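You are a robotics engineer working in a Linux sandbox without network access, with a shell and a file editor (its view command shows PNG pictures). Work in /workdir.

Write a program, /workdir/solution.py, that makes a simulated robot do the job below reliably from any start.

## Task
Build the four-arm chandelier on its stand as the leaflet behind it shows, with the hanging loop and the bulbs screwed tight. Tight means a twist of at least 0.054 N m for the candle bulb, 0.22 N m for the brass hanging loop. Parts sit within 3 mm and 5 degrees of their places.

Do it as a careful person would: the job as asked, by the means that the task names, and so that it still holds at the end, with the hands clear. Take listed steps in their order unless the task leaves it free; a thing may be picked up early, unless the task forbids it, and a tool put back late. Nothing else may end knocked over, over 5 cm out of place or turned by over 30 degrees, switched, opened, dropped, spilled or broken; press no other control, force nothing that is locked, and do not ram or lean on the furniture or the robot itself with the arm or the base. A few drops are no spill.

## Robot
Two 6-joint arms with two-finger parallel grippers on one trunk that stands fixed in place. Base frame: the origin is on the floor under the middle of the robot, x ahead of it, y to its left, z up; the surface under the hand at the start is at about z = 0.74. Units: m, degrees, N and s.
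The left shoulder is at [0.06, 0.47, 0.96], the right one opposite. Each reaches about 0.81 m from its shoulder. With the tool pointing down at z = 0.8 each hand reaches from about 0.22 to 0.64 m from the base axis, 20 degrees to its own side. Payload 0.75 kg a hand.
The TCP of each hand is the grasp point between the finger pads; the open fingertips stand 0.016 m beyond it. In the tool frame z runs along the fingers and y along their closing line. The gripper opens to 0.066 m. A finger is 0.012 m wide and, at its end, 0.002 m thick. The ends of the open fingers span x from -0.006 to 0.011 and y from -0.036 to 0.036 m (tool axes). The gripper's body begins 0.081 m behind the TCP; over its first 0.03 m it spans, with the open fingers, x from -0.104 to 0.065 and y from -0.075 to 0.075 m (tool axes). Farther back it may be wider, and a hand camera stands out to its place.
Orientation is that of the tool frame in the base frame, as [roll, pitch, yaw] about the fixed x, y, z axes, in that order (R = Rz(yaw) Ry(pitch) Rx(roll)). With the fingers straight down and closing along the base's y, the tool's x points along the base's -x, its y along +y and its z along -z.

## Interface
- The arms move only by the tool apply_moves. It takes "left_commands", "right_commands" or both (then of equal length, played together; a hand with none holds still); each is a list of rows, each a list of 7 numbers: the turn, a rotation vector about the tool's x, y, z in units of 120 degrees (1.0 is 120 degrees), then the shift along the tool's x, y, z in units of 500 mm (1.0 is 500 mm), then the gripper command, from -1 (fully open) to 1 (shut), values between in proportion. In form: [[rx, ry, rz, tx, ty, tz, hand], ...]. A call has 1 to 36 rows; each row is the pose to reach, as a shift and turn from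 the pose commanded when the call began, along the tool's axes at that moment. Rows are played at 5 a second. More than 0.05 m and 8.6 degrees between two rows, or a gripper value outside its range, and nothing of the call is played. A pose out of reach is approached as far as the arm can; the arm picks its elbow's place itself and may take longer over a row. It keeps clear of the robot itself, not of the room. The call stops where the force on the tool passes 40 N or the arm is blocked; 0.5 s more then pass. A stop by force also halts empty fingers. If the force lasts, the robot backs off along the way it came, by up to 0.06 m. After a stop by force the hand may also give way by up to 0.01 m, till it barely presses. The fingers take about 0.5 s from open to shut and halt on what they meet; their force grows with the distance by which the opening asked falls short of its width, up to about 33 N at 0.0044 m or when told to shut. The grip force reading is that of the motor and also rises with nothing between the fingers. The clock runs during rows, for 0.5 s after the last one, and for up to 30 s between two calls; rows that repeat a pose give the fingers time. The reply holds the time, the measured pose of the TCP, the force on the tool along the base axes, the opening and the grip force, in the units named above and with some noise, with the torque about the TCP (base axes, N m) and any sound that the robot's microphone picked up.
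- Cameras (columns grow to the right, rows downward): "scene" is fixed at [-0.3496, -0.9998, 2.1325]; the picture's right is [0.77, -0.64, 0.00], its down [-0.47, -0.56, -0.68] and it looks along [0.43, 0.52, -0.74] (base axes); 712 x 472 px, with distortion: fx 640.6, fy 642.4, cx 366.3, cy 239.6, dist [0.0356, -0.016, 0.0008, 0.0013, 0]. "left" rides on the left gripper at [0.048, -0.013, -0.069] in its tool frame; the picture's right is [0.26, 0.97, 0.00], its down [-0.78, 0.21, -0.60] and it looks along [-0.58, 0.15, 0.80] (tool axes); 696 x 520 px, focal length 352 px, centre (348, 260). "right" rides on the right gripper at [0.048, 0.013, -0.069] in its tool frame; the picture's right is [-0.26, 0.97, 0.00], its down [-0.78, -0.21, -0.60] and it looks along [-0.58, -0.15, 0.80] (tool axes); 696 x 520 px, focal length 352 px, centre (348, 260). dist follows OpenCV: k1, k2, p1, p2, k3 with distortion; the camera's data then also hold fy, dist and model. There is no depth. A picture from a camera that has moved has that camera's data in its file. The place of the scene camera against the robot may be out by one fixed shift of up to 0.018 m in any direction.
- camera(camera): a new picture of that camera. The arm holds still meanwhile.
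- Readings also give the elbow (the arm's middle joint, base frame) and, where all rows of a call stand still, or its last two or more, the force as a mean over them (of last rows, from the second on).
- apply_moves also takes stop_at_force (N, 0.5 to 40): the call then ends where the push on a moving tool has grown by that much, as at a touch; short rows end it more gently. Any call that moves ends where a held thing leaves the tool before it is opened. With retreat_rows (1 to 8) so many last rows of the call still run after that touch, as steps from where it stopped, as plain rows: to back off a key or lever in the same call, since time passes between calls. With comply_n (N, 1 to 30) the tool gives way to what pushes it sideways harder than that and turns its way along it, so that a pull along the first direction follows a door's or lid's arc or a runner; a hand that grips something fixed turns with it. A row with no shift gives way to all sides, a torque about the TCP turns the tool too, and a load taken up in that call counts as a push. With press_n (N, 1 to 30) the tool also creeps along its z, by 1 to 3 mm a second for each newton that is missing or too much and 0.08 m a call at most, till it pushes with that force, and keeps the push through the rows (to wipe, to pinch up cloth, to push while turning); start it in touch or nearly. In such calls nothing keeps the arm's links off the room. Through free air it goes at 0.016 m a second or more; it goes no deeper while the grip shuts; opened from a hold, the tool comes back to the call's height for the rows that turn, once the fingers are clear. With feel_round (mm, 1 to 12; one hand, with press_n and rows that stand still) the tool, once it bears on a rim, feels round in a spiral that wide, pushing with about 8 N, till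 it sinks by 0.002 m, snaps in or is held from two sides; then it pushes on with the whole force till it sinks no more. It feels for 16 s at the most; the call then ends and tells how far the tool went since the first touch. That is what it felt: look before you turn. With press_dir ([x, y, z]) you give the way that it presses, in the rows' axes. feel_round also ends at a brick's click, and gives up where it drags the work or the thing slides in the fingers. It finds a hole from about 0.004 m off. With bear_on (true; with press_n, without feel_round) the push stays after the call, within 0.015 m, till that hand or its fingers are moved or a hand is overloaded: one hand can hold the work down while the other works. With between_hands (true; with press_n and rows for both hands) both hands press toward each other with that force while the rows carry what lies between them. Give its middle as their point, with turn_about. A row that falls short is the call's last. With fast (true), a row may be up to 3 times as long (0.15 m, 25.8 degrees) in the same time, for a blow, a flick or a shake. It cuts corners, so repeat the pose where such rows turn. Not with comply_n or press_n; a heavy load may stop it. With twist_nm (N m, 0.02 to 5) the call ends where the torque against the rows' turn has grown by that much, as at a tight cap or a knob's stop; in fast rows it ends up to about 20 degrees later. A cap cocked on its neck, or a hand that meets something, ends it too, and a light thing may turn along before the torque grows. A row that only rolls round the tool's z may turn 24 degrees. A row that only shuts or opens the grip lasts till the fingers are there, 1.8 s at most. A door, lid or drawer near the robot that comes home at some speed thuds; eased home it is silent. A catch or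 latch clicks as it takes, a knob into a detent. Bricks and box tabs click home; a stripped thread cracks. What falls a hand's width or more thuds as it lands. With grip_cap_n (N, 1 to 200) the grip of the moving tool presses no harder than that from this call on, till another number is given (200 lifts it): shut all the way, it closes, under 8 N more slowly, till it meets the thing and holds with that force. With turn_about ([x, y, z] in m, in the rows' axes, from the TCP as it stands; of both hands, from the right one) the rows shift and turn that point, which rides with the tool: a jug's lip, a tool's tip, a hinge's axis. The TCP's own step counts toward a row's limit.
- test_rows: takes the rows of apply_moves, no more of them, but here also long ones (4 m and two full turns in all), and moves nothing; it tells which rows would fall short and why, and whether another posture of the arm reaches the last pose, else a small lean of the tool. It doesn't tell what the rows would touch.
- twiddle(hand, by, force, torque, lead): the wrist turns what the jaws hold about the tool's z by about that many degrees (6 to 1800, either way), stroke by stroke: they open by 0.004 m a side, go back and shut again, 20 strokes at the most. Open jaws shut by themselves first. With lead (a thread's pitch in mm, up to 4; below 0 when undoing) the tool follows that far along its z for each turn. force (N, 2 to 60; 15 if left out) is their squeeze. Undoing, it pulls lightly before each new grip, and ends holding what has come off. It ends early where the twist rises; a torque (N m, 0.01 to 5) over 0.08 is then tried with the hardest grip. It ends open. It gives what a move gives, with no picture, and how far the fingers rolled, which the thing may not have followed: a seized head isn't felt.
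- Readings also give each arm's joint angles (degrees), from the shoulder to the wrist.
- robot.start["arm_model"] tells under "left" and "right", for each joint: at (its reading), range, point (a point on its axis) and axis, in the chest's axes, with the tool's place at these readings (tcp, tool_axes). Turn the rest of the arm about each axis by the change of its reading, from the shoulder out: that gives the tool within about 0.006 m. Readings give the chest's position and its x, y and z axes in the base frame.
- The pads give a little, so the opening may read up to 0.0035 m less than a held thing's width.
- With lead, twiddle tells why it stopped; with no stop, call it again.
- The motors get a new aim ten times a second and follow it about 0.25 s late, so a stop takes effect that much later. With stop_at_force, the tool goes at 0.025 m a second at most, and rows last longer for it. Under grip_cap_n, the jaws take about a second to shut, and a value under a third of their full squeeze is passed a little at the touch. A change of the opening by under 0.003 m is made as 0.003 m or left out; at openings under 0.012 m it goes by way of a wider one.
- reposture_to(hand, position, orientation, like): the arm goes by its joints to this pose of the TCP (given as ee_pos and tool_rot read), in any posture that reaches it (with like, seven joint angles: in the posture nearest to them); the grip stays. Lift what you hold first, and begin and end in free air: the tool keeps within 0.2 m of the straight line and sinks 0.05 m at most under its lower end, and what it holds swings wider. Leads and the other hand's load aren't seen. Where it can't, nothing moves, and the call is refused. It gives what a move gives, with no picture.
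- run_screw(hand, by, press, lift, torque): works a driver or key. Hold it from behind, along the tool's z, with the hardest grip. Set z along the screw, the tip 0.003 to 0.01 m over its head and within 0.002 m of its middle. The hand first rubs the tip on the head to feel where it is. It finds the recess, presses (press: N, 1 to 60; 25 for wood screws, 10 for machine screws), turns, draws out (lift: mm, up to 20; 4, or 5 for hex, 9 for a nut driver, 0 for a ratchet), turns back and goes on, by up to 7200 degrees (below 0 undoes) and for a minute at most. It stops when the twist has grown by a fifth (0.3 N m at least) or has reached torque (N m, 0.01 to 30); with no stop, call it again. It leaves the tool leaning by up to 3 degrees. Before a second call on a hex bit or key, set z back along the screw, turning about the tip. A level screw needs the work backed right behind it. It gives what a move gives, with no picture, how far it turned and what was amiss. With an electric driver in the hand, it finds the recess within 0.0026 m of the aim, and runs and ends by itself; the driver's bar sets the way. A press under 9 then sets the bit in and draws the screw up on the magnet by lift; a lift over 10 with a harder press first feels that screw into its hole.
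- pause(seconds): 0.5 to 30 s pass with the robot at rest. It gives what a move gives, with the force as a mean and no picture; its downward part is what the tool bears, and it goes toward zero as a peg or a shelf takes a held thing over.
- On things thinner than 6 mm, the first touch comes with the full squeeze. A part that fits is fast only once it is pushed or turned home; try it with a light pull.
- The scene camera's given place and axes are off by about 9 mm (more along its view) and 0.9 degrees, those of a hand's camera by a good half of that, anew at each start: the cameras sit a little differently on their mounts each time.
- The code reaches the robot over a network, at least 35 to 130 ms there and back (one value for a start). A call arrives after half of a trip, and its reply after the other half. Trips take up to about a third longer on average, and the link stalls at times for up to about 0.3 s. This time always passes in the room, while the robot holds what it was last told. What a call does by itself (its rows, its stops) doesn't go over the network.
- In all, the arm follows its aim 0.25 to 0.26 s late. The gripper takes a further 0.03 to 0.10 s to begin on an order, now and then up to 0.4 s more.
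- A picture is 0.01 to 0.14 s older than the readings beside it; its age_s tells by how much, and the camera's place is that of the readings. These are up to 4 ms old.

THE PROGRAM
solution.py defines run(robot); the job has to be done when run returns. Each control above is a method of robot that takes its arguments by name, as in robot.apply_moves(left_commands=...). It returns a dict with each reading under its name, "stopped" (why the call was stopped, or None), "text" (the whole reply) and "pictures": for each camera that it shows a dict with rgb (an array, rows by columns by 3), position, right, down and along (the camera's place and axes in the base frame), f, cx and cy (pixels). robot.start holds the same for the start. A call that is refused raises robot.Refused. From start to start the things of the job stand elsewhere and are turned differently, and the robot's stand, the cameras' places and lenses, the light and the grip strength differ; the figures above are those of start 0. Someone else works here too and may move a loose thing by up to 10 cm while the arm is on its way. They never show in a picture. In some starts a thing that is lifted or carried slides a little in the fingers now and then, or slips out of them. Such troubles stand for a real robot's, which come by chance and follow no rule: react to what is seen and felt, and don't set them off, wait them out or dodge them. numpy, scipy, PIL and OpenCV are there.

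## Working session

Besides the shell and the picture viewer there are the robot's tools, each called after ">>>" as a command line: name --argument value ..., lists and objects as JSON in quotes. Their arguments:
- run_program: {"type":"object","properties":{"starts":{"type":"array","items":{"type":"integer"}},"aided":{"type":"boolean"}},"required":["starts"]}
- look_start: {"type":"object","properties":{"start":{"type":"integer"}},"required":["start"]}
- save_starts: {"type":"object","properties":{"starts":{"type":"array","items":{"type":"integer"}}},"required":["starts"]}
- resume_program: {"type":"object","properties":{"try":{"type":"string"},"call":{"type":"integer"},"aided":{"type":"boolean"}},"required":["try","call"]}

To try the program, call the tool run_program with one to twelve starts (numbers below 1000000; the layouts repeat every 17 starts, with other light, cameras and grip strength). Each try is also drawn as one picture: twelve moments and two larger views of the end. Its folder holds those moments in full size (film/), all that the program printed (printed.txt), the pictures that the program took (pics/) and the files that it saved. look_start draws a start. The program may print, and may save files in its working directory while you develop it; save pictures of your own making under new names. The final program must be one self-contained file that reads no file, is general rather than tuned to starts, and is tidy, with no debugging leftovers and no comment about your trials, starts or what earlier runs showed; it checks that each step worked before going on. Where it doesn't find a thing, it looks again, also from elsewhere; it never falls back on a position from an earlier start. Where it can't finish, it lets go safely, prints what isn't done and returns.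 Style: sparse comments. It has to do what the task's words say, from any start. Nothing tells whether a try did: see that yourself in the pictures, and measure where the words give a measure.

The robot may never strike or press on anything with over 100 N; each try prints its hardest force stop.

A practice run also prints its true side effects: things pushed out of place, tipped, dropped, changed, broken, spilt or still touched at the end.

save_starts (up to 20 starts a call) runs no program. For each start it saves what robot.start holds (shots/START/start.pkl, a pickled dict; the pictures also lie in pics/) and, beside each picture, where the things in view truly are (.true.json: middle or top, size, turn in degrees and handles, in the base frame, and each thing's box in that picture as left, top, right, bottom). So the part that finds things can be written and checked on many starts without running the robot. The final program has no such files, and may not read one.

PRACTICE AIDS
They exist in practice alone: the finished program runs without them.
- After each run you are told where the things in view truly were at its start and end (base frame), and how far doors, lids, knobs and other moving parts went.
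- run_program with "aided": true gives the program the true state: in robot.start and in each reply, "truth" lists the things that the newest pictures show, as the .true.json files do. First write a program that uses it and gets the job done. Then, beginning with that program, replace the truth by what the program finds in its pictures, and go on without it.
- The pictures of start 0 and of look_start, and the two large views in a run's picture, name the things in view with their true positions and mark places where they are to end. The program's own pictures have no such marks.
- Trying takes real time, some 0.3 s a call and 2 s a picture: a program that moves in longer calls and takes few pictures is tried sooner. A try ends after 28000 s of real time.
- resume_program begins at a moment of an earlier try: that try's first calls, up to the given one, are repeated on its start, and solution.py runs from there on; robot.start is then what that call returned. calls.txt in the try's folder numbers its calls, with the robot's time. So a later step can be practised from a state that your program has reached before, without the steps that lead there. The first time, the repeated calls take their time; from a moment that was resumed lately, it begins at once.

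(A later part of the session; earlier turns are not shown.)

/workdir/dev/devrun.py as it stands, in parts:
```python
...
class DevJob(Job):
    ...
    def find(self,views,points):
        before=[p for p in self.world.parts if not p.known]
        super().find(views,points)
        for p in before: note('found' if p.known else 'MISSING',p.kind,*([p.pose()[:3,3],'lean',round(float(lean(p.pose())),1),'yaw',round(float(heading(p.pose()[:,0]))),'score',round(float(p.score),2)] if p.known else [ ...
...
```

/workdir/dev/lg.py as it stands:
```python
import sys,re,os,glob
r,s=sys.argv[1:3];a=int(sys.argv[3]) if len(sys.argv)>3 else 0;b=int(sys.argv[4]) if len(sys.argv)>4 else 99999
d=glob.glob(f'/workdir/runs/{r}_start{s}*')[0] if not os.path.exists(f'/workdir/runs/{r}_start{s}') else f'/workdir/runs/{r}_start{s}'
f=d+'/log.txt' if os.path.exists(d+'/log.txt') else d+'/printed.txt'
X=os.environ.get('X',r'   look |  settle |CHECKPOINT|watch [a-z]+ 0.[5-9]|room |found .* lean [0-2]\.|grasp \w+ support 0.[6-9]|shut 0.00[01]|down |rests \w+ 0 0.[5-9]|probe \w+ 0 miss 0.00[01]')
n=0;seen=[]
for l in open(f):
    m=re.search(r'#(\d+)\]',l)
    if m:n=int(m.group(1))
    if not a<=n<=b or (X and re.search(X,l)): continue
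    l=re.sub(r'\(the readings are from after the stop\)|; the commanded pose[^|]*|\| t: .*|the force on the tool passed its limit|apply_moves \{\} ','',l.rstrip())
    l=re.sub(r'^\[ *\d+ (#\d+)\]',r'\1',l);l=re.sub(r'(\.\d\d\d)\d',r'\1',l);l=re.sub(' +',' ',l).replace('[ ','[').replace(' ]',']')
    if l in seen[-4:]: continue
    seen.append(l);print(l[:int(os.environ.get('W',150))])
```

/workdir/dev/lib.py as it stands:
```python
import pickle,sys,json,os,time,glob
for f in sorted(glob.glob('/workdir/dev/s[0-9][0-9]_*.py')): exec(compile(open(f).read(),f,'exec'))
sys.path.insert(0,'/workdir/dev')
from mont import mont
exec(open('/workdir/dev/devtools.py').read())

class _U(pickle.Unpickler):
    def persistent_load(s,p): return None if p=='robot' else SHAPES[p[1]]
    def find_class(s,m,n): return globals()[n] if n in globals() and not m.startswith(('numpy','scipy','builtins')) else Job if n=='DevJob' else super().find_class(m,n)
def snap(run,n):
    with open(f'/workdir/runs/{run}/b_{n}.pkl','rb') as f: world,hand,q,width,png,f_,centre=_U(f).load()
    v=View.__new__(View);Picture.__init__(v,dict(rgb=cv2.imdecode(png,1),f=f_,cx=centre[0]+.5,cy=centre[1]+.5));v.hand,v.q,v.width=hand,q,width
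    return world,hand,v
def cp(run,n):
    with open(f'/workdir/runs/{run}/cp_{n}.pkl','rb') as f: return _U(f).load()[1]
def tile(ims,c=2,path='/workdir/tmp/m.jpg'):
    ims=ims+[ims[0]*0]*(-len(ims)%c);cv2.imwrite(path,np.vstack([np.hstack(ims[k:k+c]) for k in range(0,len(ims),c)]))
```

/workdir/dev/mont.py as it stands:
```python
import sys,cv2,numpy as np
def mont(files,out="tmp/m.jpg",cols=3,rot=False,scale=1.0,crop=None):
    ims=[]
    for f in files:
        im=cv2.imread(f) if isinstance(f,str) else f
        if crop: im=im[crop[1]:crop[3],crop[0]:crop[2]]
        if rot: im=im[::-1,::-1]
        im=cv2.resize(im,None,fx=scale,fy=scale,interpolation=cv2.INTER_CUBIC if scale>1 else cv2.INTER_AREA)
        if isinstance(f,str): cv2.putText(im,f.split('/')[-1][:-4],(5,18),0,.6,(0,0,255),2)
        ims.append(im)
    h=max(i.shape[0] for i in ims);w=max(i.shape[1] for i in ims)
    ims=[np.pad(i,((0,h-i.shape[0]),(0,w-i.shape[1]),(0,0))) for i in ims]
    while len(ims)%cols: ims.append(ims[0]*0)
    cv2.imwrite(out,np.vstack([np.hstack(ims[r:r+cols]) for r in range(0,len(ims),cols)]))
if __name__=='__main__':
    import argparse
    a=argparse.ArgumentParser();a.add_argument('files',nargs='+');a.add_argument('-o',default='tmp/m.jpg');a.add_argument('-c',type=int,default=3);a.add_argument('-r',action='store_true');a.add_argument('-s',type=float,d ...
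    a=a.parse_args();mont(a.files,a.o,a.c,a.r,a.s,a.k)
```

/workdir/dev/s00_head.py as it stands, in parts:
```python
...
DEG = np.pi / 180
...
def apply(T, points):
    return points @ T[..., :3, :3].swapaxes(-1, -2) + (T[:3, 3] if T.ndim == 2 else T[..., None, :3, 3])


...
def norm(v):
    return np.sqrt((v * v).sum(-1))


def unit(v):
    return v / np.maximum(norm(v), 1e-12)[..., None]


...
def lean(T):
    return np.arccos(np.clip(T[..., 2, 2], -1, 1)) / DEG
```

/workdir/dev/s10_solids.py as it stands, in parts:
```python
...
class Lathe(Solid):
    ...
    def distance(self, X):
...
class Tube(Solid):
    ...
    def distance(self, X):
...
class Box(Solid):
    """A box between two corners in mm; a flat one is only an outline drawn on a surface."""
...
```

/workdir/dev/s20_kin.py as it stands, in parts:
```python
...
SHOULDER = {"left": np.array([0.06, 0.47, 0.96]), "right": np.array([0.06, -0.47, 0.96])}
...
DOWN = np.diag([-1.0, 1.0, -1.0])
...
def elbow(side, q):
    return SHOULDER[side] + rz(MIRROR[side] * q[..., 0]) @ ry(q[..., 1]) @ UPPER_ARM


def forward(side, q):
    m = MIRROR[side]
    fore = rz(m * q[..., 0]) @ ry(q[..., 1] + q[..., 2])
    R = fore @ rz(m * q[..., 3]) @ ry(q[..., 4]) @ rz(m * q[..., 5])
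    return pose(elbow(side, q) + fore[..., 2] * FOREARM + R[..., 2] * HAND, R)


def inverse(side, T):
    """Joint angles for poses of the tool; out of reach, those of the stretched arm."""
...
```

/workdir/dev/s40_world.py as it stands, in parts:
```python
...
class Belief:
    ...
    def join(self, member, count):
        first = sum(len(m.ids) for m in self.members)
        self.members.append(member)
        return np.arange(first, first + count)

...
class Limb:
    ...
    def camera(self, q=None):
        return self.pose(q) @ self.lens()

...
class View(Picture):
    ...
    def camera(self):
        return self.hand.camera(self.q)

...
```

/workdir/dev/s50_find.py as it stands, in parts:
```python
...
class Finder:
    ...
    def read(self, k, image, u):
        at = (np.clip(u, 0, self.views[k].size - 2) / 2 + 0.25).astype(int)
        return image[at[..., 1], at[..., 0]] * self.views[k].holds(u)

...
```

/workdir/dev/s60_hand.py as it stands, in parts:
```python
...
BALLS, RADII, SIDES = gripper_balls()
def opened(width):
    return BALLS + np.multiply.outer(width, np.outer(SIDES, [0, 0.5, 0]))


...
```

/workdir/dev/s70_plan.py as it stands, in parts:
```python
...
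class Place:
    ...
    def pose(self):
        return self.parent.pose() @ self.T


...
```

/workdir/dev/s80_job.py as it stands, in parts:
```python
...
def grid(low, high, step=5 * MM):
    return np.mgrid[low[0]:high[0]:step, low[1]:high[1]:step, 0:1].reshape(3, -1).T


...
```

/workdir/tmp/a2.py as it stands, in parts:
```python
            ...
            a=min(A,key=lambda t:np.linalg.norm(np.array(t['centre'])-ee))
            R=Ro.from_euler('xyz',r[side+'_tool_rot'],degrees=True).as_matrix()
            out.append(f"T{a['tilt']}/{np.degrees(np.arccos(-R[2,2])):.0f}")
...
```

View /workdir/tmp/m.jpg

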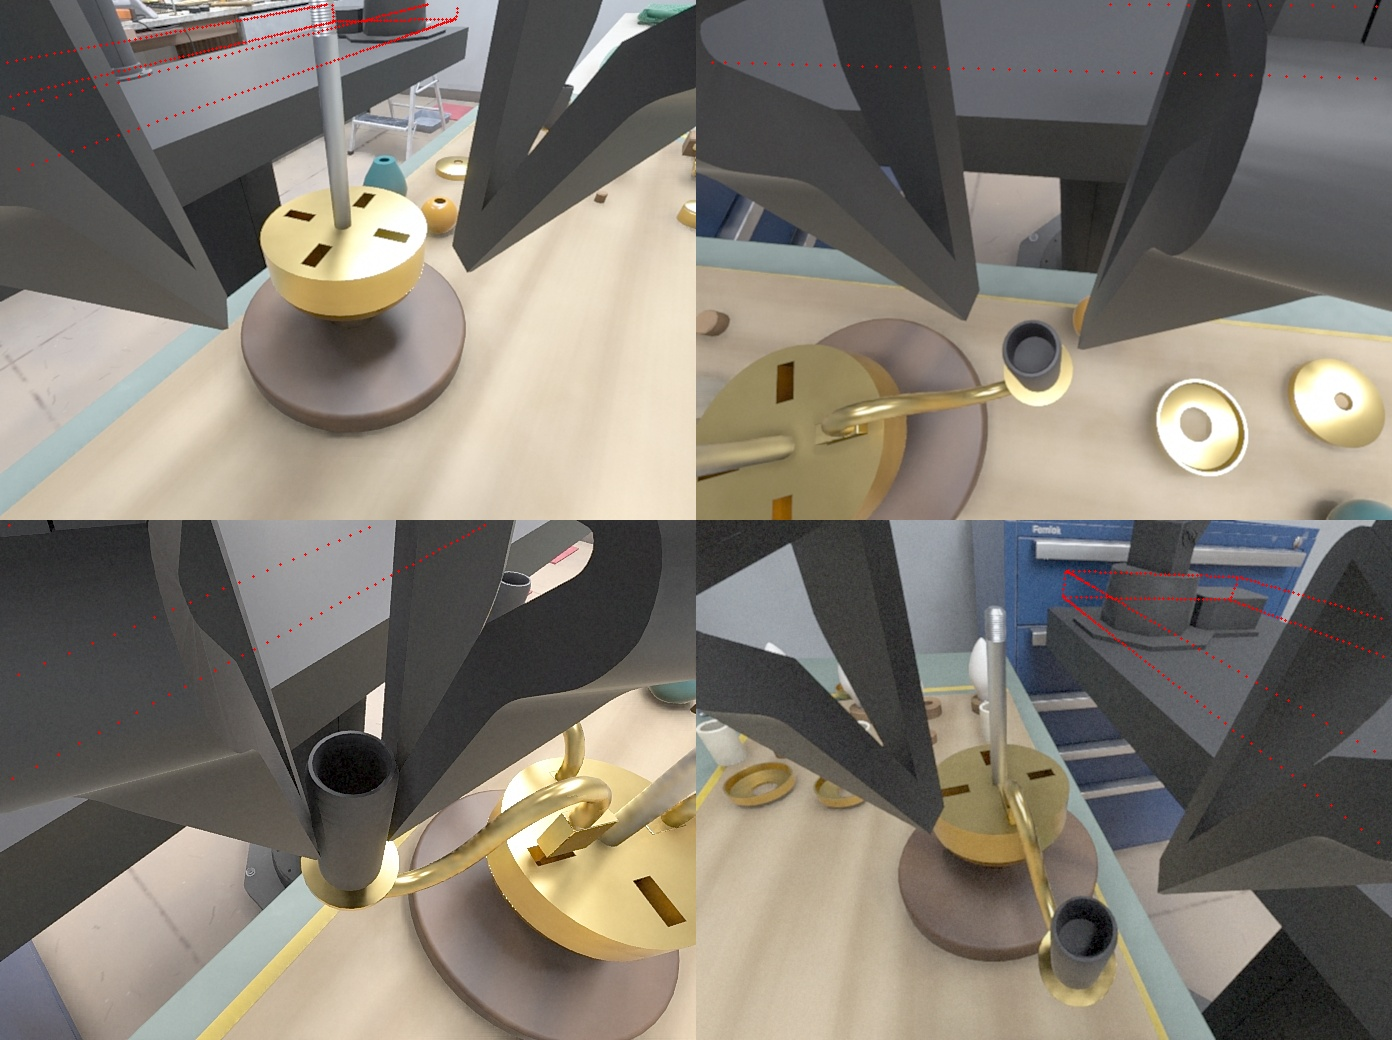

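```bash
cd /workdir; cat > tmp/p2.py <<'E'
exec(open('dev/lib.py').read())
V=[snap(*a)[2] for a in [('023_start11',157),('023_start12',98),('023_start7',168),('023_start16',131)]]
def ray(v,u):
    C=v.camera();u=v.size-1-np.array(u,float);return C[:3,3],C[:3,:3]@np.r_[(u-v.centre)/v.f,1]
for name,P in dict(top=[[(150,148),(465,28)],[(264,116),(454,121)],[(275,165),(385,95)],[(352,89),(519,245)]],bot=[[(190,205),(466,58)],[(264,169),(430,178)],[(290,228),(385,157)],[(352,123),(480,300)]]).items():
    A=[];b=[]
    for v,us in zip(V,P):
        for u in us:
            o,d=ray(v,u);n=unit(np.array([d[2],-d[0]]));A.append(n);b.append(n@o[[0,2]])
    x=np.linalg.lstsq(np.array(A),np.array(b),rcond=None)[0];print(name,x,(np.array(A)@x-b).round(3))
    for k,u in ((0,P[0][1]),(3,P[3][0])):
        o,d=ray(V[k],u);print(o+d*(x[0]-o[0])/d[0])
o,d=ray(V[3],(309,60));print([ (o+d*(y-o[1])/d[1]).round(3) for y in (-.6,-.65,-.7)])
E
python tmp/p2.py; grep -h "STOP" runs/023_start*/printed.txt | sed 's/^\[[^]]*\]//' | cut -c1-200 | sed 's/row [0-9]*/row/; s/t: [0-9.]*.*//' | sort | uniq -c | sort -rn | head -20; cat tmp/c1.py
```

```text
top [0.173 0.837] [-0.003  0.002  0.001 -0.    -0.002 -0.004  0.004  0.002]
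[0.173 0.601 0.834]
[ 0.173 -0.606  0.831]
bot [0.166 0.767] [-0.002  0.001 -0.001  0.    -0.003 -0.003 -0.002  0.009]
[0.166 0.65  0.765]
[ 0.166 -0.613  0.77 ]
[array([ 0.251, -0.6  ,  0.876]), array([ 0.242, -0.65 ,  0.868]), array([ 0.233, -0.7  ,  0.859])]
     30  STOP apply_moves {} None | 
      9  STOP apply_moves {} stopped in row (left hand): the force on the tool passed its limit at 40 N (the readings are from after the stop); the commanded pose is now the measured one | 
      7  STOP apply_moves {} stopped in row (right hand): the force on the tool passed its limit at 40 N (the readings are from after the stop); the commanded pose is now the measured one | 
      5  STOP apply_moves {'twist_nm': 0.06} stopped in row (right hand): the torque grew by the amount asked; the commanded pose is now the measured one | 
      4  STOP apply_moves {} stopped in row (right hand): the arm was blocked (hand on something outside); the commanded pose is now the measured one | 
      3  STOP apply_moves {} stopped in row (right hand): the held thing left the tool; the commanded pose is now the measured one | 
      3  STOP apply_moves {'twist_nm': 0.12} stopped in row (right hand): the torque grew by the amount asked; the commanded pose is now the measured one | 
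      2  STOP apply_moves {} stopped in row (right hand): the force on the tool passed its limit at 57 N (the readings are from after the stop); the commanded pose is now the measured one | 
      1  STOP apply_moves {} stopped in row (right hand): the force on the tool passed its limit at 66 N (the readings are from after the stop); the commanded pose is now the measured one | 
      1  STOP apply_moves {} stopped in row (right hand): the force on the tool passed its limit at 65 N (the readings are from after the stop); the commanded pose is now the measured one | 
      1  STOP apply_moves {} stopped in row (right hand): the force on the tool passed its limit at 58 N (the readings are from after the stop); the commanded pose is now the measured one | 
      1  STOP apply_moves {} stopped in row (right hand): the force on the tool passed its limit at 51 N (the readings are from after the stop); the commanded pose is now the measured one | 
      1  STOP apply_moves {} stopped in row (right hand): the force on the tool passed its limit at 50 N (the readings are from after the stop); the commanded pose is now the measured one | 
      1  STOP apply_moves {} stopped in row (right hand): the force on the tool passed its limit at 49 N (the readings are from after the stop); the commanded pose is now the measured one | 
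      1  STOP apply_moves {} stopped in row (right hand): the force on the tool passed its limit at 48 N (the readings are from after the stop); the commanded pose is now the measured one | 
      1  STOP apply_moves {} stopped in row (right hand): the force on the tool passed its limit at 46 N (the readings are from after the stop); the commanded pose is now the measured one | 
      1  STOP apply_moves {} stopped in row (right hand): the force on the tool passed its limit at 45 N (the readings are from after the stop); the commanded pose is now the measured one | 
      1  STOP apply_moves {} stopped in row (right hand): the force on the tool passed its limit at 42 N (the readings are from after the stop); the commanded pose is now the measured one | 
      1  STOP apply_moves {} stopped in row (right hand): the force on the tool passed its limit at 40 N (the readings are from after the stop) (hand on the other arm); the commanded pose is now the measure
      1  STOP apply_moves {} stopped in row (left hand): the force on the tool passed its limit at 40 N (the readings are from after the stop) (hand on the robot's body); the commanded pose is now the measu
import pickle,re,glob,collections
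import numpy as np
for d in sorted(glob.glob('/workdir/runs/023_*')):
    L=pickle.load(open(d+'/log.pkl','rb'));last=None
    for n,name,kw,r in L:
        if 'as far as the arm' in r['text'] or (r.get('stopped') and 'twist_nm' not in kw):
            s='left' if 'left_commands' in kw else 'right'
            if last and n-last<=4: last=n;continue
            last=n
            t=r['text'];i=t.find('chest axes');t=t[t.find(']]',i)+2:].strip().replace('\n',' ')
            print(d[-7:],n,s,np.round(r[s+'_ee_pos'],3),np.round(r[s+'_joint angles']).astype(int),(r['stopped'] or '')[:130].replace('the force on the tool passed its limit','').replace('(the readings are from after the stop)',''),'|',t[:170])
```

```bash
cd /workdir; cat > tmp/c3.py <<'E'
exec(open('dev/lib.py').read())
PL=Box((-200,-605,767),(173,605,837),step=100)
for d in sorted(glob.glob('/workdir/runs/023_*')):
    L=pickle.load(open(d+'/log.pkl','rb'));last=None
    for n,name,kw,r in L:
        if 'as far as the arm' in r['text'] or (r.get('stopped') and 'twist_nm' not in kw):
            s='left' if 'left_commands' in kw else 'right'
            if last and n-last<=3: last=n;continue
            last=n
            t=r['text'];i=t.find('chest axes');t=t[t.find(']]',i)+2:].strip().replace('\n',' ')
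            R=Rotation.from_euler('xyz',r[s+'_tool_rot'],degrees=True).as_matrix();T=pose(r[s+'_ee_pos'],R)
            g=PL.distance(apply(T,opened(r[s+'_width'])))-RADII
            print(d[-7:].replace('start',''),n,s[0],np.round(r[s+'_ee_pos'],2),np.delete(np.round(r[s+'_joint angles']).astype(int),2),'lean',round(lean(T@pose(R=DOWN))),'plat',round(g.min()*1000),(BALLS[g.argmin()]*1000).round().astype(int),re.sub(r'the force on the tool passed its limit|\(the readings are from after the stop\)|; the commanded.*|stopped in|\(\w+ hand\):','',r['stopped'] or '')[:50],'|',t[:60] if not r['stopped'] else '')
E
sed -i '1a import re' tmp/c3.py; python tmp/c3.py; python - <<'E'
import pickle
L=pickle.load(open('/workdir/runs/023_start3/log.pkl','rb'))
print([r['text'] for n,a,k,r in L if 'as far as' in r['text']][0][-420:])
E
```

```text
_1 94 r [ 0.51 -0.11  0.87] [ 42  46  56 -10  73  58] lean 11 plat 252 [ 55 -15 -80]  row 2  the held thing left the tool | 
_1 126 r [ 0.42 -0.58  0.76] [-10  31 111 -17  45 -52] lean 13 plat 182 [ 10  63 -98]  row 27   at 46 N  | 
_1 134 r [ 0.37 -0.27  0.77] [ 39  27 115 -20  42 -60] lean 14 plat 109 [-10  63 -98]  row 17   at 49 N  | 
10 87 r [ 0.49 -0.06  0.87] [ 48  49  51 -13  71  54] lean 16 plat 229 [ 55 -15 -80]  row 4   at 40 N  | 
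10 106 r [ 0.36 -0.16  0.87] [ 46  14 110   0  40   1] lean 16 plat 128 [ 55  15 -80]  row 3  the held thing left the tool | 
11 71 r [ 0.35 -0.63  0.75] [-26  30 115  -5  49 -22] lean 14 plat 113 [ 55  15 -80]  row 18   at 48 N  | 
11 491 l [0.26 0.01 0.88] [ 89  58  73 -80 101 133] lean 90 plat -19 [ 55  15 -80]  | stops so far: 3, the hardest at 48 N
16 287 l [ 0.24 -0.1   0.81] [  82   56   53  -32   67 -112] lean 30 plat 8 [-14  15 -68]  | 
_2 124 l [0.29 0.07 0.87] [ 82  36  94 -61  74 -45] lean 57 plat 2 [ -80    0 -130]  | 
_3 273 l [0.34 0.06 0.92] [  78   49   98 -107  101  -39] lean 108 plat -23 [   0    0 -200]  | 
_3 287 l [0.3  0.06 0.92] [ 84  51  88 -93 105 -35] lean 103 plat -13 [ -40    0 -130]  | 
_4 87 r [ 0.5  -0.05  0.86] [ 47  52  46 -11  73  50] lean 15 plat 239 [ 55 -15 -80]  row 4  the held thing left the tool | 
_4 366 r [0.29 0.05 0.97] [  82   54   84 -128  100 -148] lean 123 plat -21 [   0    0 -200]  | 
_4 882 r [0.32 0.04 0.79] [ 72  55  57 -31  69 -78] lean 29 plat 5 [ -80    0 -130]  | 
_5 242 l [0.27 0.01 0.83] [ 80  37  90 -51  59 -57] lean 42 plat 4 [ -80    0 -130]  | 
_6 145 l [0.24 0.02 0.87] [ 87  30 106 -77  56 -47] lean 58 plat 2 [ -80    0 -130]  | 
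_6 193 l [0.23 0.01 0.88] [ 90  32 102 -77  63 -47] lean 63 plat 3 [ -80    0 -130]  | 
_6 230 l [ 0.25 -0.    0.88] [ 88  33 100 -78  62 -49] lean 63 plat 2 [ -80    0 -130]  | 
_7 352 r [ 0.21 -0.29  0.85] [ 55  22 116  -6  84  10] lean 42 plat 18 [8 3 7]  | 
_8 307 r [ 0.28 -0.62  0.93] [-37  -8 125   4  70 -37] lean 7 plat 128 [ 8  1 15]  row 22   at 57 N  | 
_8 348 r [ 0.27 -0.63  0.94] [-48  -8 126  16  69  28] lean 16 plat 107 [ 8 -1 15]  row 9   at 51 N  | 
_8 352 r [ 0.3  -0.64  0.93] [-36  -7 124   2  63  35] lean 2 plat 121 [ 8 -1 15]  row 16  the arm was blocked (hand on something ou | 
_8 356 r [ 0.29 -0.63  0.93] [-35 -10 126   2  63  21] lean 2 plat 119 [ 8 -1 15]  row 16  the arm was blocked (hand on something ou | 
_8 360 r [ 0.27 -0.61  0.94] [-41  -7 123   8  76   7] lean 14 plat 108 [ 8 -1 15]  row 6   at 66 N  | 
_8 364 r [ 0.27 -0.62  0.94] [-41  -9 124   8  73   9] lean 12 plat 107 [ 8 -1 15]  row 8  the arm was blocked (hand on something out | 
_8 368 r [ 0.27 -0.62  0.94] [-43 -10 126  10  71  16] lean 12 plat 106 [ 8 -1 15]  row 9  the arm was blocked (hand on something out | 
_8 372 r [ 0.26 -0.61  0.94] [-38  -7 123   3  78  -4] lean 14 plat 109 [ 8 -1 15]  row 5   at 65 N  | 
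_8 378 r [ 0.3  -0.62  0.91] [-32   0 121   1  68  31] lean 9 plat 113 [ 8 -1 15]  row 17   at 57 N  | 
_8 384 r [ 0.28 -0.62  0.91] [-31  -5 126  -5  65 -43] lean 8 plat 111 [ 8  1 15]  row 27   at 50 N  | 
_8 388 r [ 0.27 -0.62  0.94] [-39  -8 123   5  76   3] lean 12 plat 110 [ 8 -1 15]  row 6   at 40 N  | 
_8 392 r [ 0.26 -0.61  0.94] [-39  -8 124   5  76   3] lean 13 plat 108 [ 8 -1 15]  row 6   at 45 N  | 
_8 398 r [ 0.3  -0.62  0.91] [-32   0 121   0  68  32] lean 8 plat 114 [ 8 -1 15]  row 17   at 58 N  | 
_8 402 r [ 0.27 -0.61  0.94] [-39  -8 123   5  76   3] lean 12 plat 109 [ 8 -1 15]  row 6   at 42 N  | 
_8 408 r [ 0.29 -0.62  0.9 ] [-31  -3 125  -2  65  17] lean 8 plat 101 [ 8 -1 15]  row 17   at 40 N  | 
0629]
right_tool_rot: [-175.4, 4.9, -164.0]
right_ft_force: [4.6, 2.0, 0.0]
right_wrist_torque: [0.05, -0.1, -0.02]
right_width: 0.0657
right_grip_force: 0.0
right_joint angles: [17.8, -34.0, 0.0, 120.3, -4.7, 89.0, 1.9]
right_elbow: [-0.053, -0.506, 1.242]
left joints allow a turn about the tool's z of: [130.0, -210.0]
chest position: [0.0, 0.0, 0.9601]
chest axes: [[1.0, 0.0, 0.0], [0.0, 1.0, 0.0], [0.0, 0.0, 1.0]]
```

```bash
cd /workdir; python dev/mont.py runs/023_start7/v_175.jpg runs/023_start7/v_177.jpg runs/023_start7/v_179.jpg runs/023_start16/v_106.jpg -c 2 -s 1.0; X='CHECKP|settle' W=150 python dev/lg.py 023 7 160 200
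```

```text
#163 look 163 right tra0.40 arm0.80 pla0.86 bal0.87
#163 watch arm 0.797 [1. -0. 0.1 0.1 0.2 -0.2]
#163 deliver arm right 0.001 fit
#165 look 165 right tra0.86 bod0.84 arm0.82 arm0.86
#165 watch arm 0.820 [0.1 0.2 0.4 -0.2 0.1 0.]
#168 look 168 right tra0.88 bod0.87 arm0.83 arm0.76
#168 watch arm 0.828 [-0.1 -0. 0.1 0. -0.1 -0.]
#171 probe arm 0 miss 0.000 depth 0.007
#172 down arm height 0.004 drop 0
#175 look 175 right tra0.99 bod0.85 arm0.12 arm0.80 arm0.77
#175 rests arm 0 0.119 [0. 0. 0. 0. 0. 0.]
#177 look 177 right tra0.76 bod0.83 arm0.13 arm0.89 bea0.94 pan0.74 pan0.73 sle0.94 sle0.74 bul0.91 bul0.95 bul0.91 fin0.97 fin1.00
#177 rests arm 1 0.125 [0. 0. 0. 0. 0. 0.]
#179 look 179 right tra0.95 bod0.83 arm0.20 arm0.45 arm0.85 pla0.97 pan0.75 fin0.99 fin0.94
#179 rests arm 2 0.199 [0. 0. 0. 0. 0. 0.]
Trying again: the arm does not sit right.
#179 plan arm left cost 2.993 take 0.993 grip 80 meet
#182 look 182 left tra0.49 bod0.77 arm0.71 arm0.68 pla0.72 bal0.67
#182 grasp arm support 0.711 moved [0.1 -2.2 0.1 0.1 -0.1 -0.1]
#186 shut 0.000 width 0.007 for 0.007
#188 look 188 left tra0.61 bod0.78 arm0.77 arm0.64 bal0.59 loo0.93 pan0.71 bul0.83
#188 watch arm 0.771 [-0.5 0.4 -0.9 -0.3 1.3 0.2]
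#188 deliver arm left 2.000 meet
#188 meet 0.301 [0.345 0.098 0.821] 1.533
#190 look 190 left tra0.78 bod0.60 arm0.82 arm0.57 arm0.85 bea0.85 pan0.74 bul0.91 bul0.85
#190 watch arm 0.823 [-0.1 0. 0.1 -0. 0. -0.]
#190 plan arm right cost 0.001 take 0.001 grip 19 fit
#192 look 192 right tra0.71 arm0.71 arm0.69 arm0.86 pla0.83 bal0.32 pan0.63 sle0.71
#192 grasp arm support 0.711 moved [0.2 2.2 0.7 -0.7 0.5 0.]
#194 shut 0.000 width 0.017 for 0.018
#198 look 198 right tra0.63 arm0.80 arm0.45 arm0.88 pla0.82 bal0.62 pan0.73
#198 watch arm 0.799 [0.2 -0.1 1.4 0. -0.3 0.]
#198 deliver arm right 0.000 fit
#200 look 200 right tra0.71 bod0.91 arm0.82 bea0.65 pan0.79 pan0.48 sle0.73
#200 watch arm 0.822 [-0.1 0. 0. -0. 0. 0.1]
```

View /workdir/tmp/m.jpg

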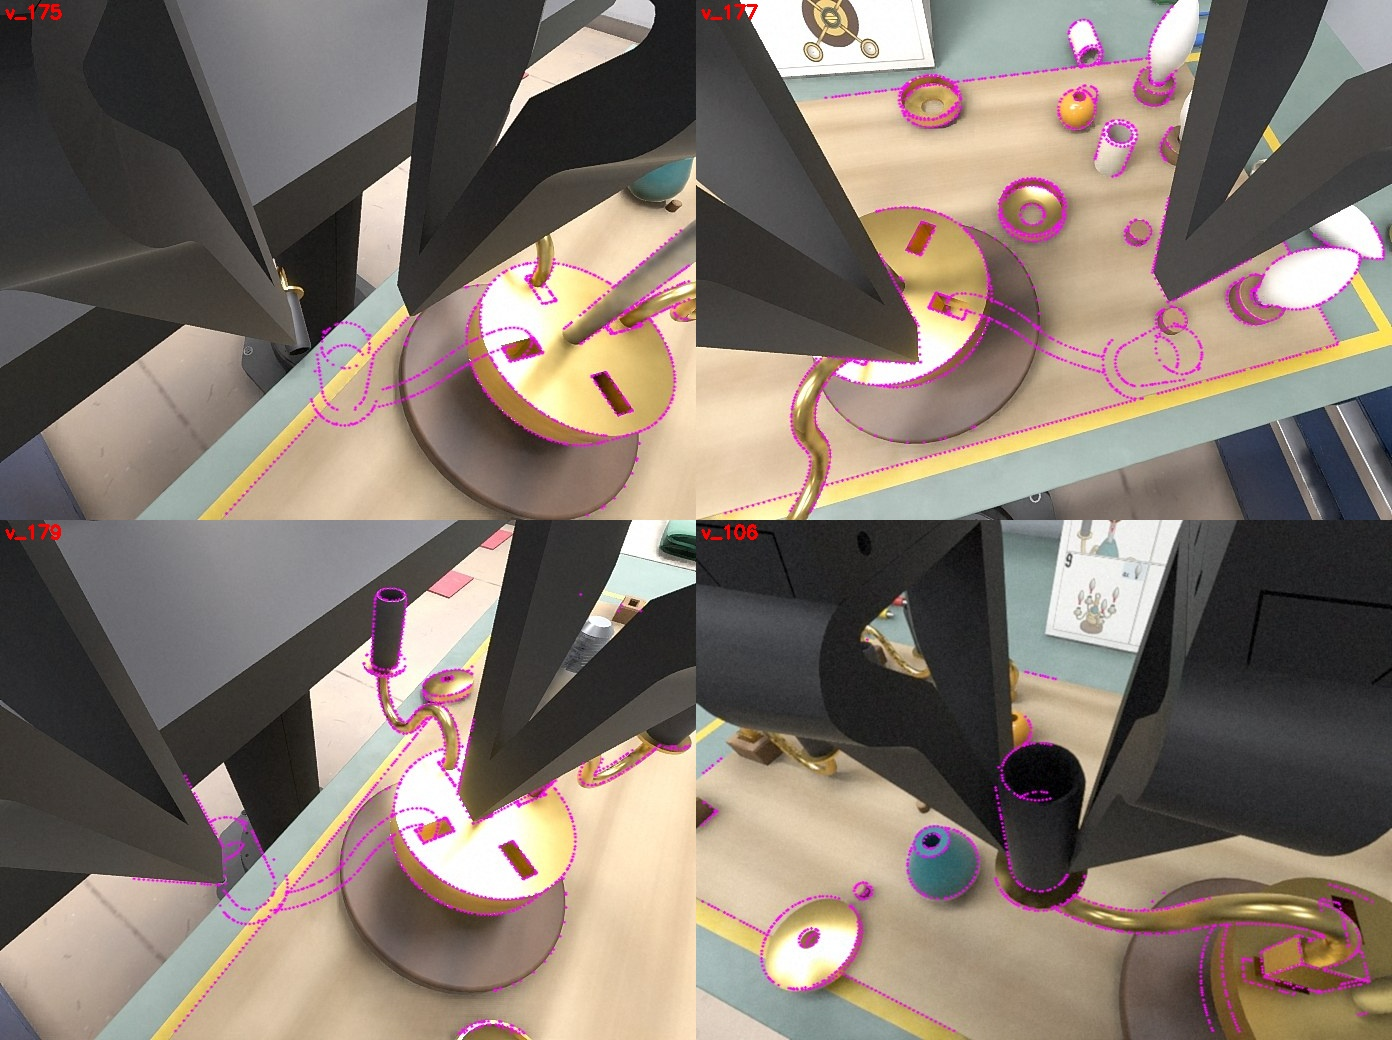

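```bash
cd /workdir; cat > tmp/a4.py <<'E'
import pickle,sys,glob,numpy as np
for d in sorted(glob.glob(f'runs/{sys.argv[1]}_start*')):
    L=pickle.load(open(d+'/log.pkl','rb'));hands={};prev=None;out=[]
    for n,name,kw,r in L:
        old=dict(hands)
        for sd in('left','right'):
            if sd+'_ee_pos' in r: hands[sd]=np.array(r[sd+'_ee_pos'])
        T=r.get('truth')
        if T is None: continue
        if name!='camera' and prev is not None and len(prev)==len(T) and old:
            for a,b in zip(prev,T):
                c,e=np.array(a['centre']),np.array(b['centre'])
                near=min(np.linalg.norm(x-h) for h in [*hands.values(),*old.values()] for x in(c,e))
                if a['name']==b['name'] and np.linalg.norm(c-e)>.006 and near>(.085 if 'arm' in a['name'] else .03): out.append(f"   {n} t{r['t']:.0f} {a['name'][-9:]} {c} -> {((e-c)*1000).round()} tilt {a['tilt']}>{b['tilt']} near {near:.2f}")
        prev=T
    print(d[-7:],len(L));print('\n'.join(out[:7]))
E
python tmp/a4.py 023
```

```text
_start1 138
   33 t83 brass arm [0.488 0.191 0.793] -> [-37.   3. -21.] tilt 1>73 near 0.35
   51 t126 lier body [ 0.495 -0.105  0.848] -> [5. 1. 4.] tilt 0>3 near 0.05
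   60 t160 lier body [ 0.501 -0.106  0.851] -> [6. 9. 6.] tilt 2>8 near 0.05
   74 t199 lier body [ 0.509 -0.098  0.856] -> [-9. -5. -8.] tilt 6>0 near 0.05
   132 t333 lier body [ 0.495 -0.104  0.848] -> [8. 5. 7.] tilt 0>6 near 0.04
   134 t340 lier body [ 0.503 -0.099  0.855] -> [-8. -5. -7.] tilt 6>0 near 0.04
start10 174
   29 t81  drip pan [ 0.329 -0.112  0.759] -> [ 37. -51.   0.] tilt 0>0 near 0.06
   31 t84  drip pan [ 0.37  -0.169  0.76 ] -> [ 16. -23.  -1.] tilt 0>0 near 0.09
start11 501
   77 t178 lier body [ 0.543 -0.109  0.848] -> [16. 22. 15.] tilt 0>14 near 0.06
   116 t279 lier body [ 0.563 -0.085  0.863] -> [ -9. -23. -15.] tilt 13>0 near 0.06
   132 t314 lier body [ 0.554 -0.108  0.848] -> [-1. 11.  7.] tilt 0>5 near 0.06
   134 t318 lier body [ 0.552 -0.096  0.855] -> [-5. -8. -7.] tilt 5>0 near 0.06
   186 t417 mber bead [ 0.41  -0.047  0.767] -> [-2. 11.  0.] tilt 0>0 near 0.12
   336 t637 brass arm [ 0.229 -0.165  0.06 ] -> [ 154. -209.  -51.] tilt 30>97 near 0.82
   494 t1114 brass arm [0.318 0.055 0.827] -> [ -77.  -93. -776.] tilt 136>151 near 0.14
start12 679

start16 295
   202 t402 brass arm [ 0.269 -0.082  0.769] -> [-7.  5. -5.] tilt 113>108 near 0.16
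_start2 972
   695 t1260 lier body [ 0.43  -0.222  0.848] -> [-6. -4.  0.] tilt 0>0 near 0.17
   695 t1260 brass arm [ 0.507 -0.211  0.855] -> [ -6. -12.   1.] tilt 0>0 near 0.17
   695 t1260  drip pan [ 0.415 -0.103  0.86 ] -> [ 6. -3.  0.] tilt 0>0 near 0.21
   695 t1260 le sleeve [ 0.311 -0.236  0.877] -> [-8. 11. -1.] tilt 0>1 near 0.10
   695 t1260 brass arm [ 0.354 -0.231  0.855] -> [-7.  5.  0.] tilt 0>1 near 0.13
   695 t1260  drip pan [ 0.449 -0.34   0.86 ] -> [-19.  -6.   0.] tilt 0>0 near 0.08
   695 t1260 le sleeve [ 0.413 -0.102  0.877] -> [ 7. -3.  0.] tilt 0>0 near 0.20
_start3 307
   91 t216 lier body [ 0.367 -0.147  0.848] -> [ 8. -4.  0.] tilt 0>0 near 0.10
   99 t244 lier body [ 0.375 -0.151  0.848] -> [-7. -1.  0.] tilt 0>0 near 0.09
   99 t244 brass arm [0.552 0.259 0.793] -> [ 35.  18. -26.] tilt 2>92 near 0.42
_start4 886
   83 t259 lier body [ 0.496 -0.055  0.848] -> [8. 1. 6.] tilt 0>5 near 0.05
   85 t261 lier body [ 0.504 -0.054  0.854] -> [7. 1. 4.] tilt 5>8 near 0.04
   89 t293  drip pan [ 0.463 -0.049  0.848] -> [-74. -18. -89.] tilt 0>180 near 0.04
   100 t310  drip pan [ 0.391 -0.065  0.759] -> [-9. -4.  0.] tilt 180>180 near 0.04
   189 t495 lier body [ 0.365 -0.163  0.848] -> [ 32. -41.   0.] tilt 0>0 near 0.08
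   441 t941  drip pan [ 0.401 -0.207  0.89 ] -> [ -3.   2. -43.] tilt 12>0 near 0.03
   464 t982 mber bead [0.516 0.123 0.769] -> [8. 1. 0.] tilt 45>66 near 0.38
_start5 268
   31 t82 brass arm [0.318 0.249 0.793] -> [ 7.  3. -1.] tilt 1>11 near 0.30
   32 t83 brass arm [0.325 0.252 0.792] -> [ 33.  19. -22.] tilt 11>111 near 0.31
   117 t252 brass arm [ 0.333 -0.059  0.809] -> [ 54.  19. -48.] tilt 80>97 near 0.11
_start6 282
   77 t185 lier body [ 0.363 -0.15   0.848] -> [-5. -7.  0.] tilt 0>0 near 0.10
_start7 937
   176 t357 brass arm [ 0.191 -0.211  0.695] -> [  -5.  -67. -686.] tilt 79>97 near 0.27
_start8 410
   161 t306 brass arm [ 0.481 -0.039  0.761] -> [ 3. -3.  5.] tilt 97>76 near 0.13
```

```bash
cd /workdir; cat > tmp/f1.py <<'E'
exec(open('dev/lib.py').read())
rows=[]
for d in sorted(glob.glob('runs/023_start*')):
    L=pickle.load(open(d+'/log.pkl','rb'));cmd={};q={};w={}
    for n,name,kw,r in L:
        if 'left_ee_pos' not in r: continue
        now={s:inverse(s,pose(r[s+'_ee_pos'],Rotation.from_euler('xyz',r[s+'_tool_rot'],degrees=True).as_matrix())) for s in SHOULDER}
        if name=='reposture_to': cmd[kw['hand']]=pose(kw['position'],Rotation.from_euler('xyz',kw['orientation'],degrees=True).as_matrix())
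        elif name=='apply_moves':
            s='left' if 'left_commands' in kw else 'right'
            if r['stopped'] or 'as far as' in r['text']: cmd.pop(s,None)
            elif s in cmd:
                R=np.array(kw[s+'_commands']);Ts=cmd[s]@pose(R[:,3:6]*.5,Rotation.from_rotvec(R[:,:3]*120*DEG).as_matrix())
                rows.append(dict(run=d[9:],n=n,s=s,c0=inverse(s,cmd[s]),cs=inverse(s,Ts),q0=q[s],q=now[s],w=r[s+'_width'],g=r[s+'_grip_force'],t=r['t']))
                cmd[s]=Ts[-1]
        q=now
pickle.dump(rows,open('tmp/fr.pkl','wb'));print(len(rows))
E
python tmp/f1.py; cat > tmp/f2.py <<'E'
exec(open('dev/lib.py').read())
import matplotlib;matplotlib.use('Agg');import matplotlib.pyplot as plt
R=pickle.load(open('tmp/fr.pkl','rb'))
fig,ax=plt.subplots(4,4,figsize=(18,13))
for i,(run,s) in enumerate([('start12','right'),('start2','right'),('start7','left'),('start11','left')]):
    S=[r for r in R if r['run']==run and r['s']==s]
    q=np.array([r['q'] for r in S]);e=np.array([r['cs'][-1]-r['q'] for r in S]);dq=np.array([r['q']-r['q0'] for r in S])
    T=forward(s,q);reach=norm((T[:,:3,3]-T[:,:3,2]*.1-SHOULDER[s])[:,:2]);el=norm((elbow(s,q)-SHOULDER[s])[:,:2])*np.sign(q[:,1]+11)
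    for k,(j,x) in enumerate([(0,reach),(1,reach),(2,reach-el),(4,lean(T@pose(R=DOWN)))]):
        m=np.abs(dq[:,j])>.15
        ax[i,k].scatter(x[m],e[m,j],c=np.sign(dq[m,j]),cmap='bwr',s=8+0*x[m]);ax[i,k].set_title(f'{run} {s} q{j}');ax[i,k].grid();ax[i,k].set_ylim(*[(-.6,.6),(-4,1.5),(-2,1),0,(-1,1)][j])
plt.tight_layout();plt.savefig('tmp/m.png',dpi=80)
E
python tmp/f2.py
```

```text
3856Traceback (most recent call last):
  File "/workdir/tmp/f2.py", line 2, in <module>
    import matplotlib;matplotlib.use('Agg');import matplotlib.pyplot as plt
    ^^^^^^^^^^^^^^^^^
ModuleNotFoundError: No module named 'matplotlib'
```

```bash
cd /workdir; cat >> dev/lib.py <<'E'
def plot(x,y,c=None,title='',xl=None,yl=None,size=(420,300)):
    W,H=size;im=np.full((H,W,3),255,np.uint8);xl=xl or (np.min(x),np.max(x)+1e-9);yl=yl or (np.min(y),np.max(y)+1e-9)
    f=lambda a,b:(int(40+(a-xl[0])/(xl[1]-xl[0])*(W-50)),int(H-20-(b-yl[0])/(yl[1]-yl[0])*(H-40)))
    for t in np.linspace(0,1,5):
        a,b=xl[0]+t*(xl[1]-xl[0]),yl[0]+t*(yl[1]-yl[0])
        cv2.line(im,f(a,yl[0]),f(a,yl[1]),(220,)*3);cv2.line(im,f(xl[0],b),f(xl[1],b),(220,)*3)
        cv2.putText(im,f'{a:.3g}',(f(a,0)[0]-15,H-5),0,.35,0);cv2.putText(im,f'{b:.3g}',(0,f(0,b)[1]+4),0,.35,0)
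    for k,(a,b) in enumerate(zip(x,y)): cv2.circle(im,f(a,b),2,(0,0,220) if c is None or c[k]>0 else (220,0,0) if c[k]<0 else (0,160,0),-1)
    cv2.putText(im,title,(45,13),0,.45,0);return im
E
cat > tmp/f2.py <<'E'
exec(open('dev/lib.py').read())
R=pickle.load(open('tmp/fr.pkl','rb'));ims=[]
for i,(run,s) in enumerate([('start12','right'),('start2','right'),('start7','left'),('start11','left')]):
    S=[r for r in R if r['run']==run and r['s']==s]
    q=np.array([r['q'] for r in S]);e=np.array([r['cs'][-1]-r['q'] for r in S]);dq=np.array([r['q']-r['q0'] for r in S])
    T=forward(s,q);reach=norm((T[:,:3,3]-T[:,:3,2]*.1-SHOULDER[s])[:,:2]);el=norm((elbow(s,q)-SHOULDER[s])[:,:2])*np.sign(q[:,1]+11)
    for k,(j,x) in enumerate([(0,reach),(1,reach+el),(2,reach-el),(4,lean(T@pose(R=DOWN)))]):
        m=np.abs(dq[:,j])>.15
        ims.append(plot(x[m],e[m,j],dq[m,j],f'{run} {s} q{j}',yl=[(-.6,.6),(-4,2),(-2,1),0,(-1,1)][j]))
tile(ims,4,'tmp/m.png')
E
python tmp/f2.py
```

```text
(no output)
```

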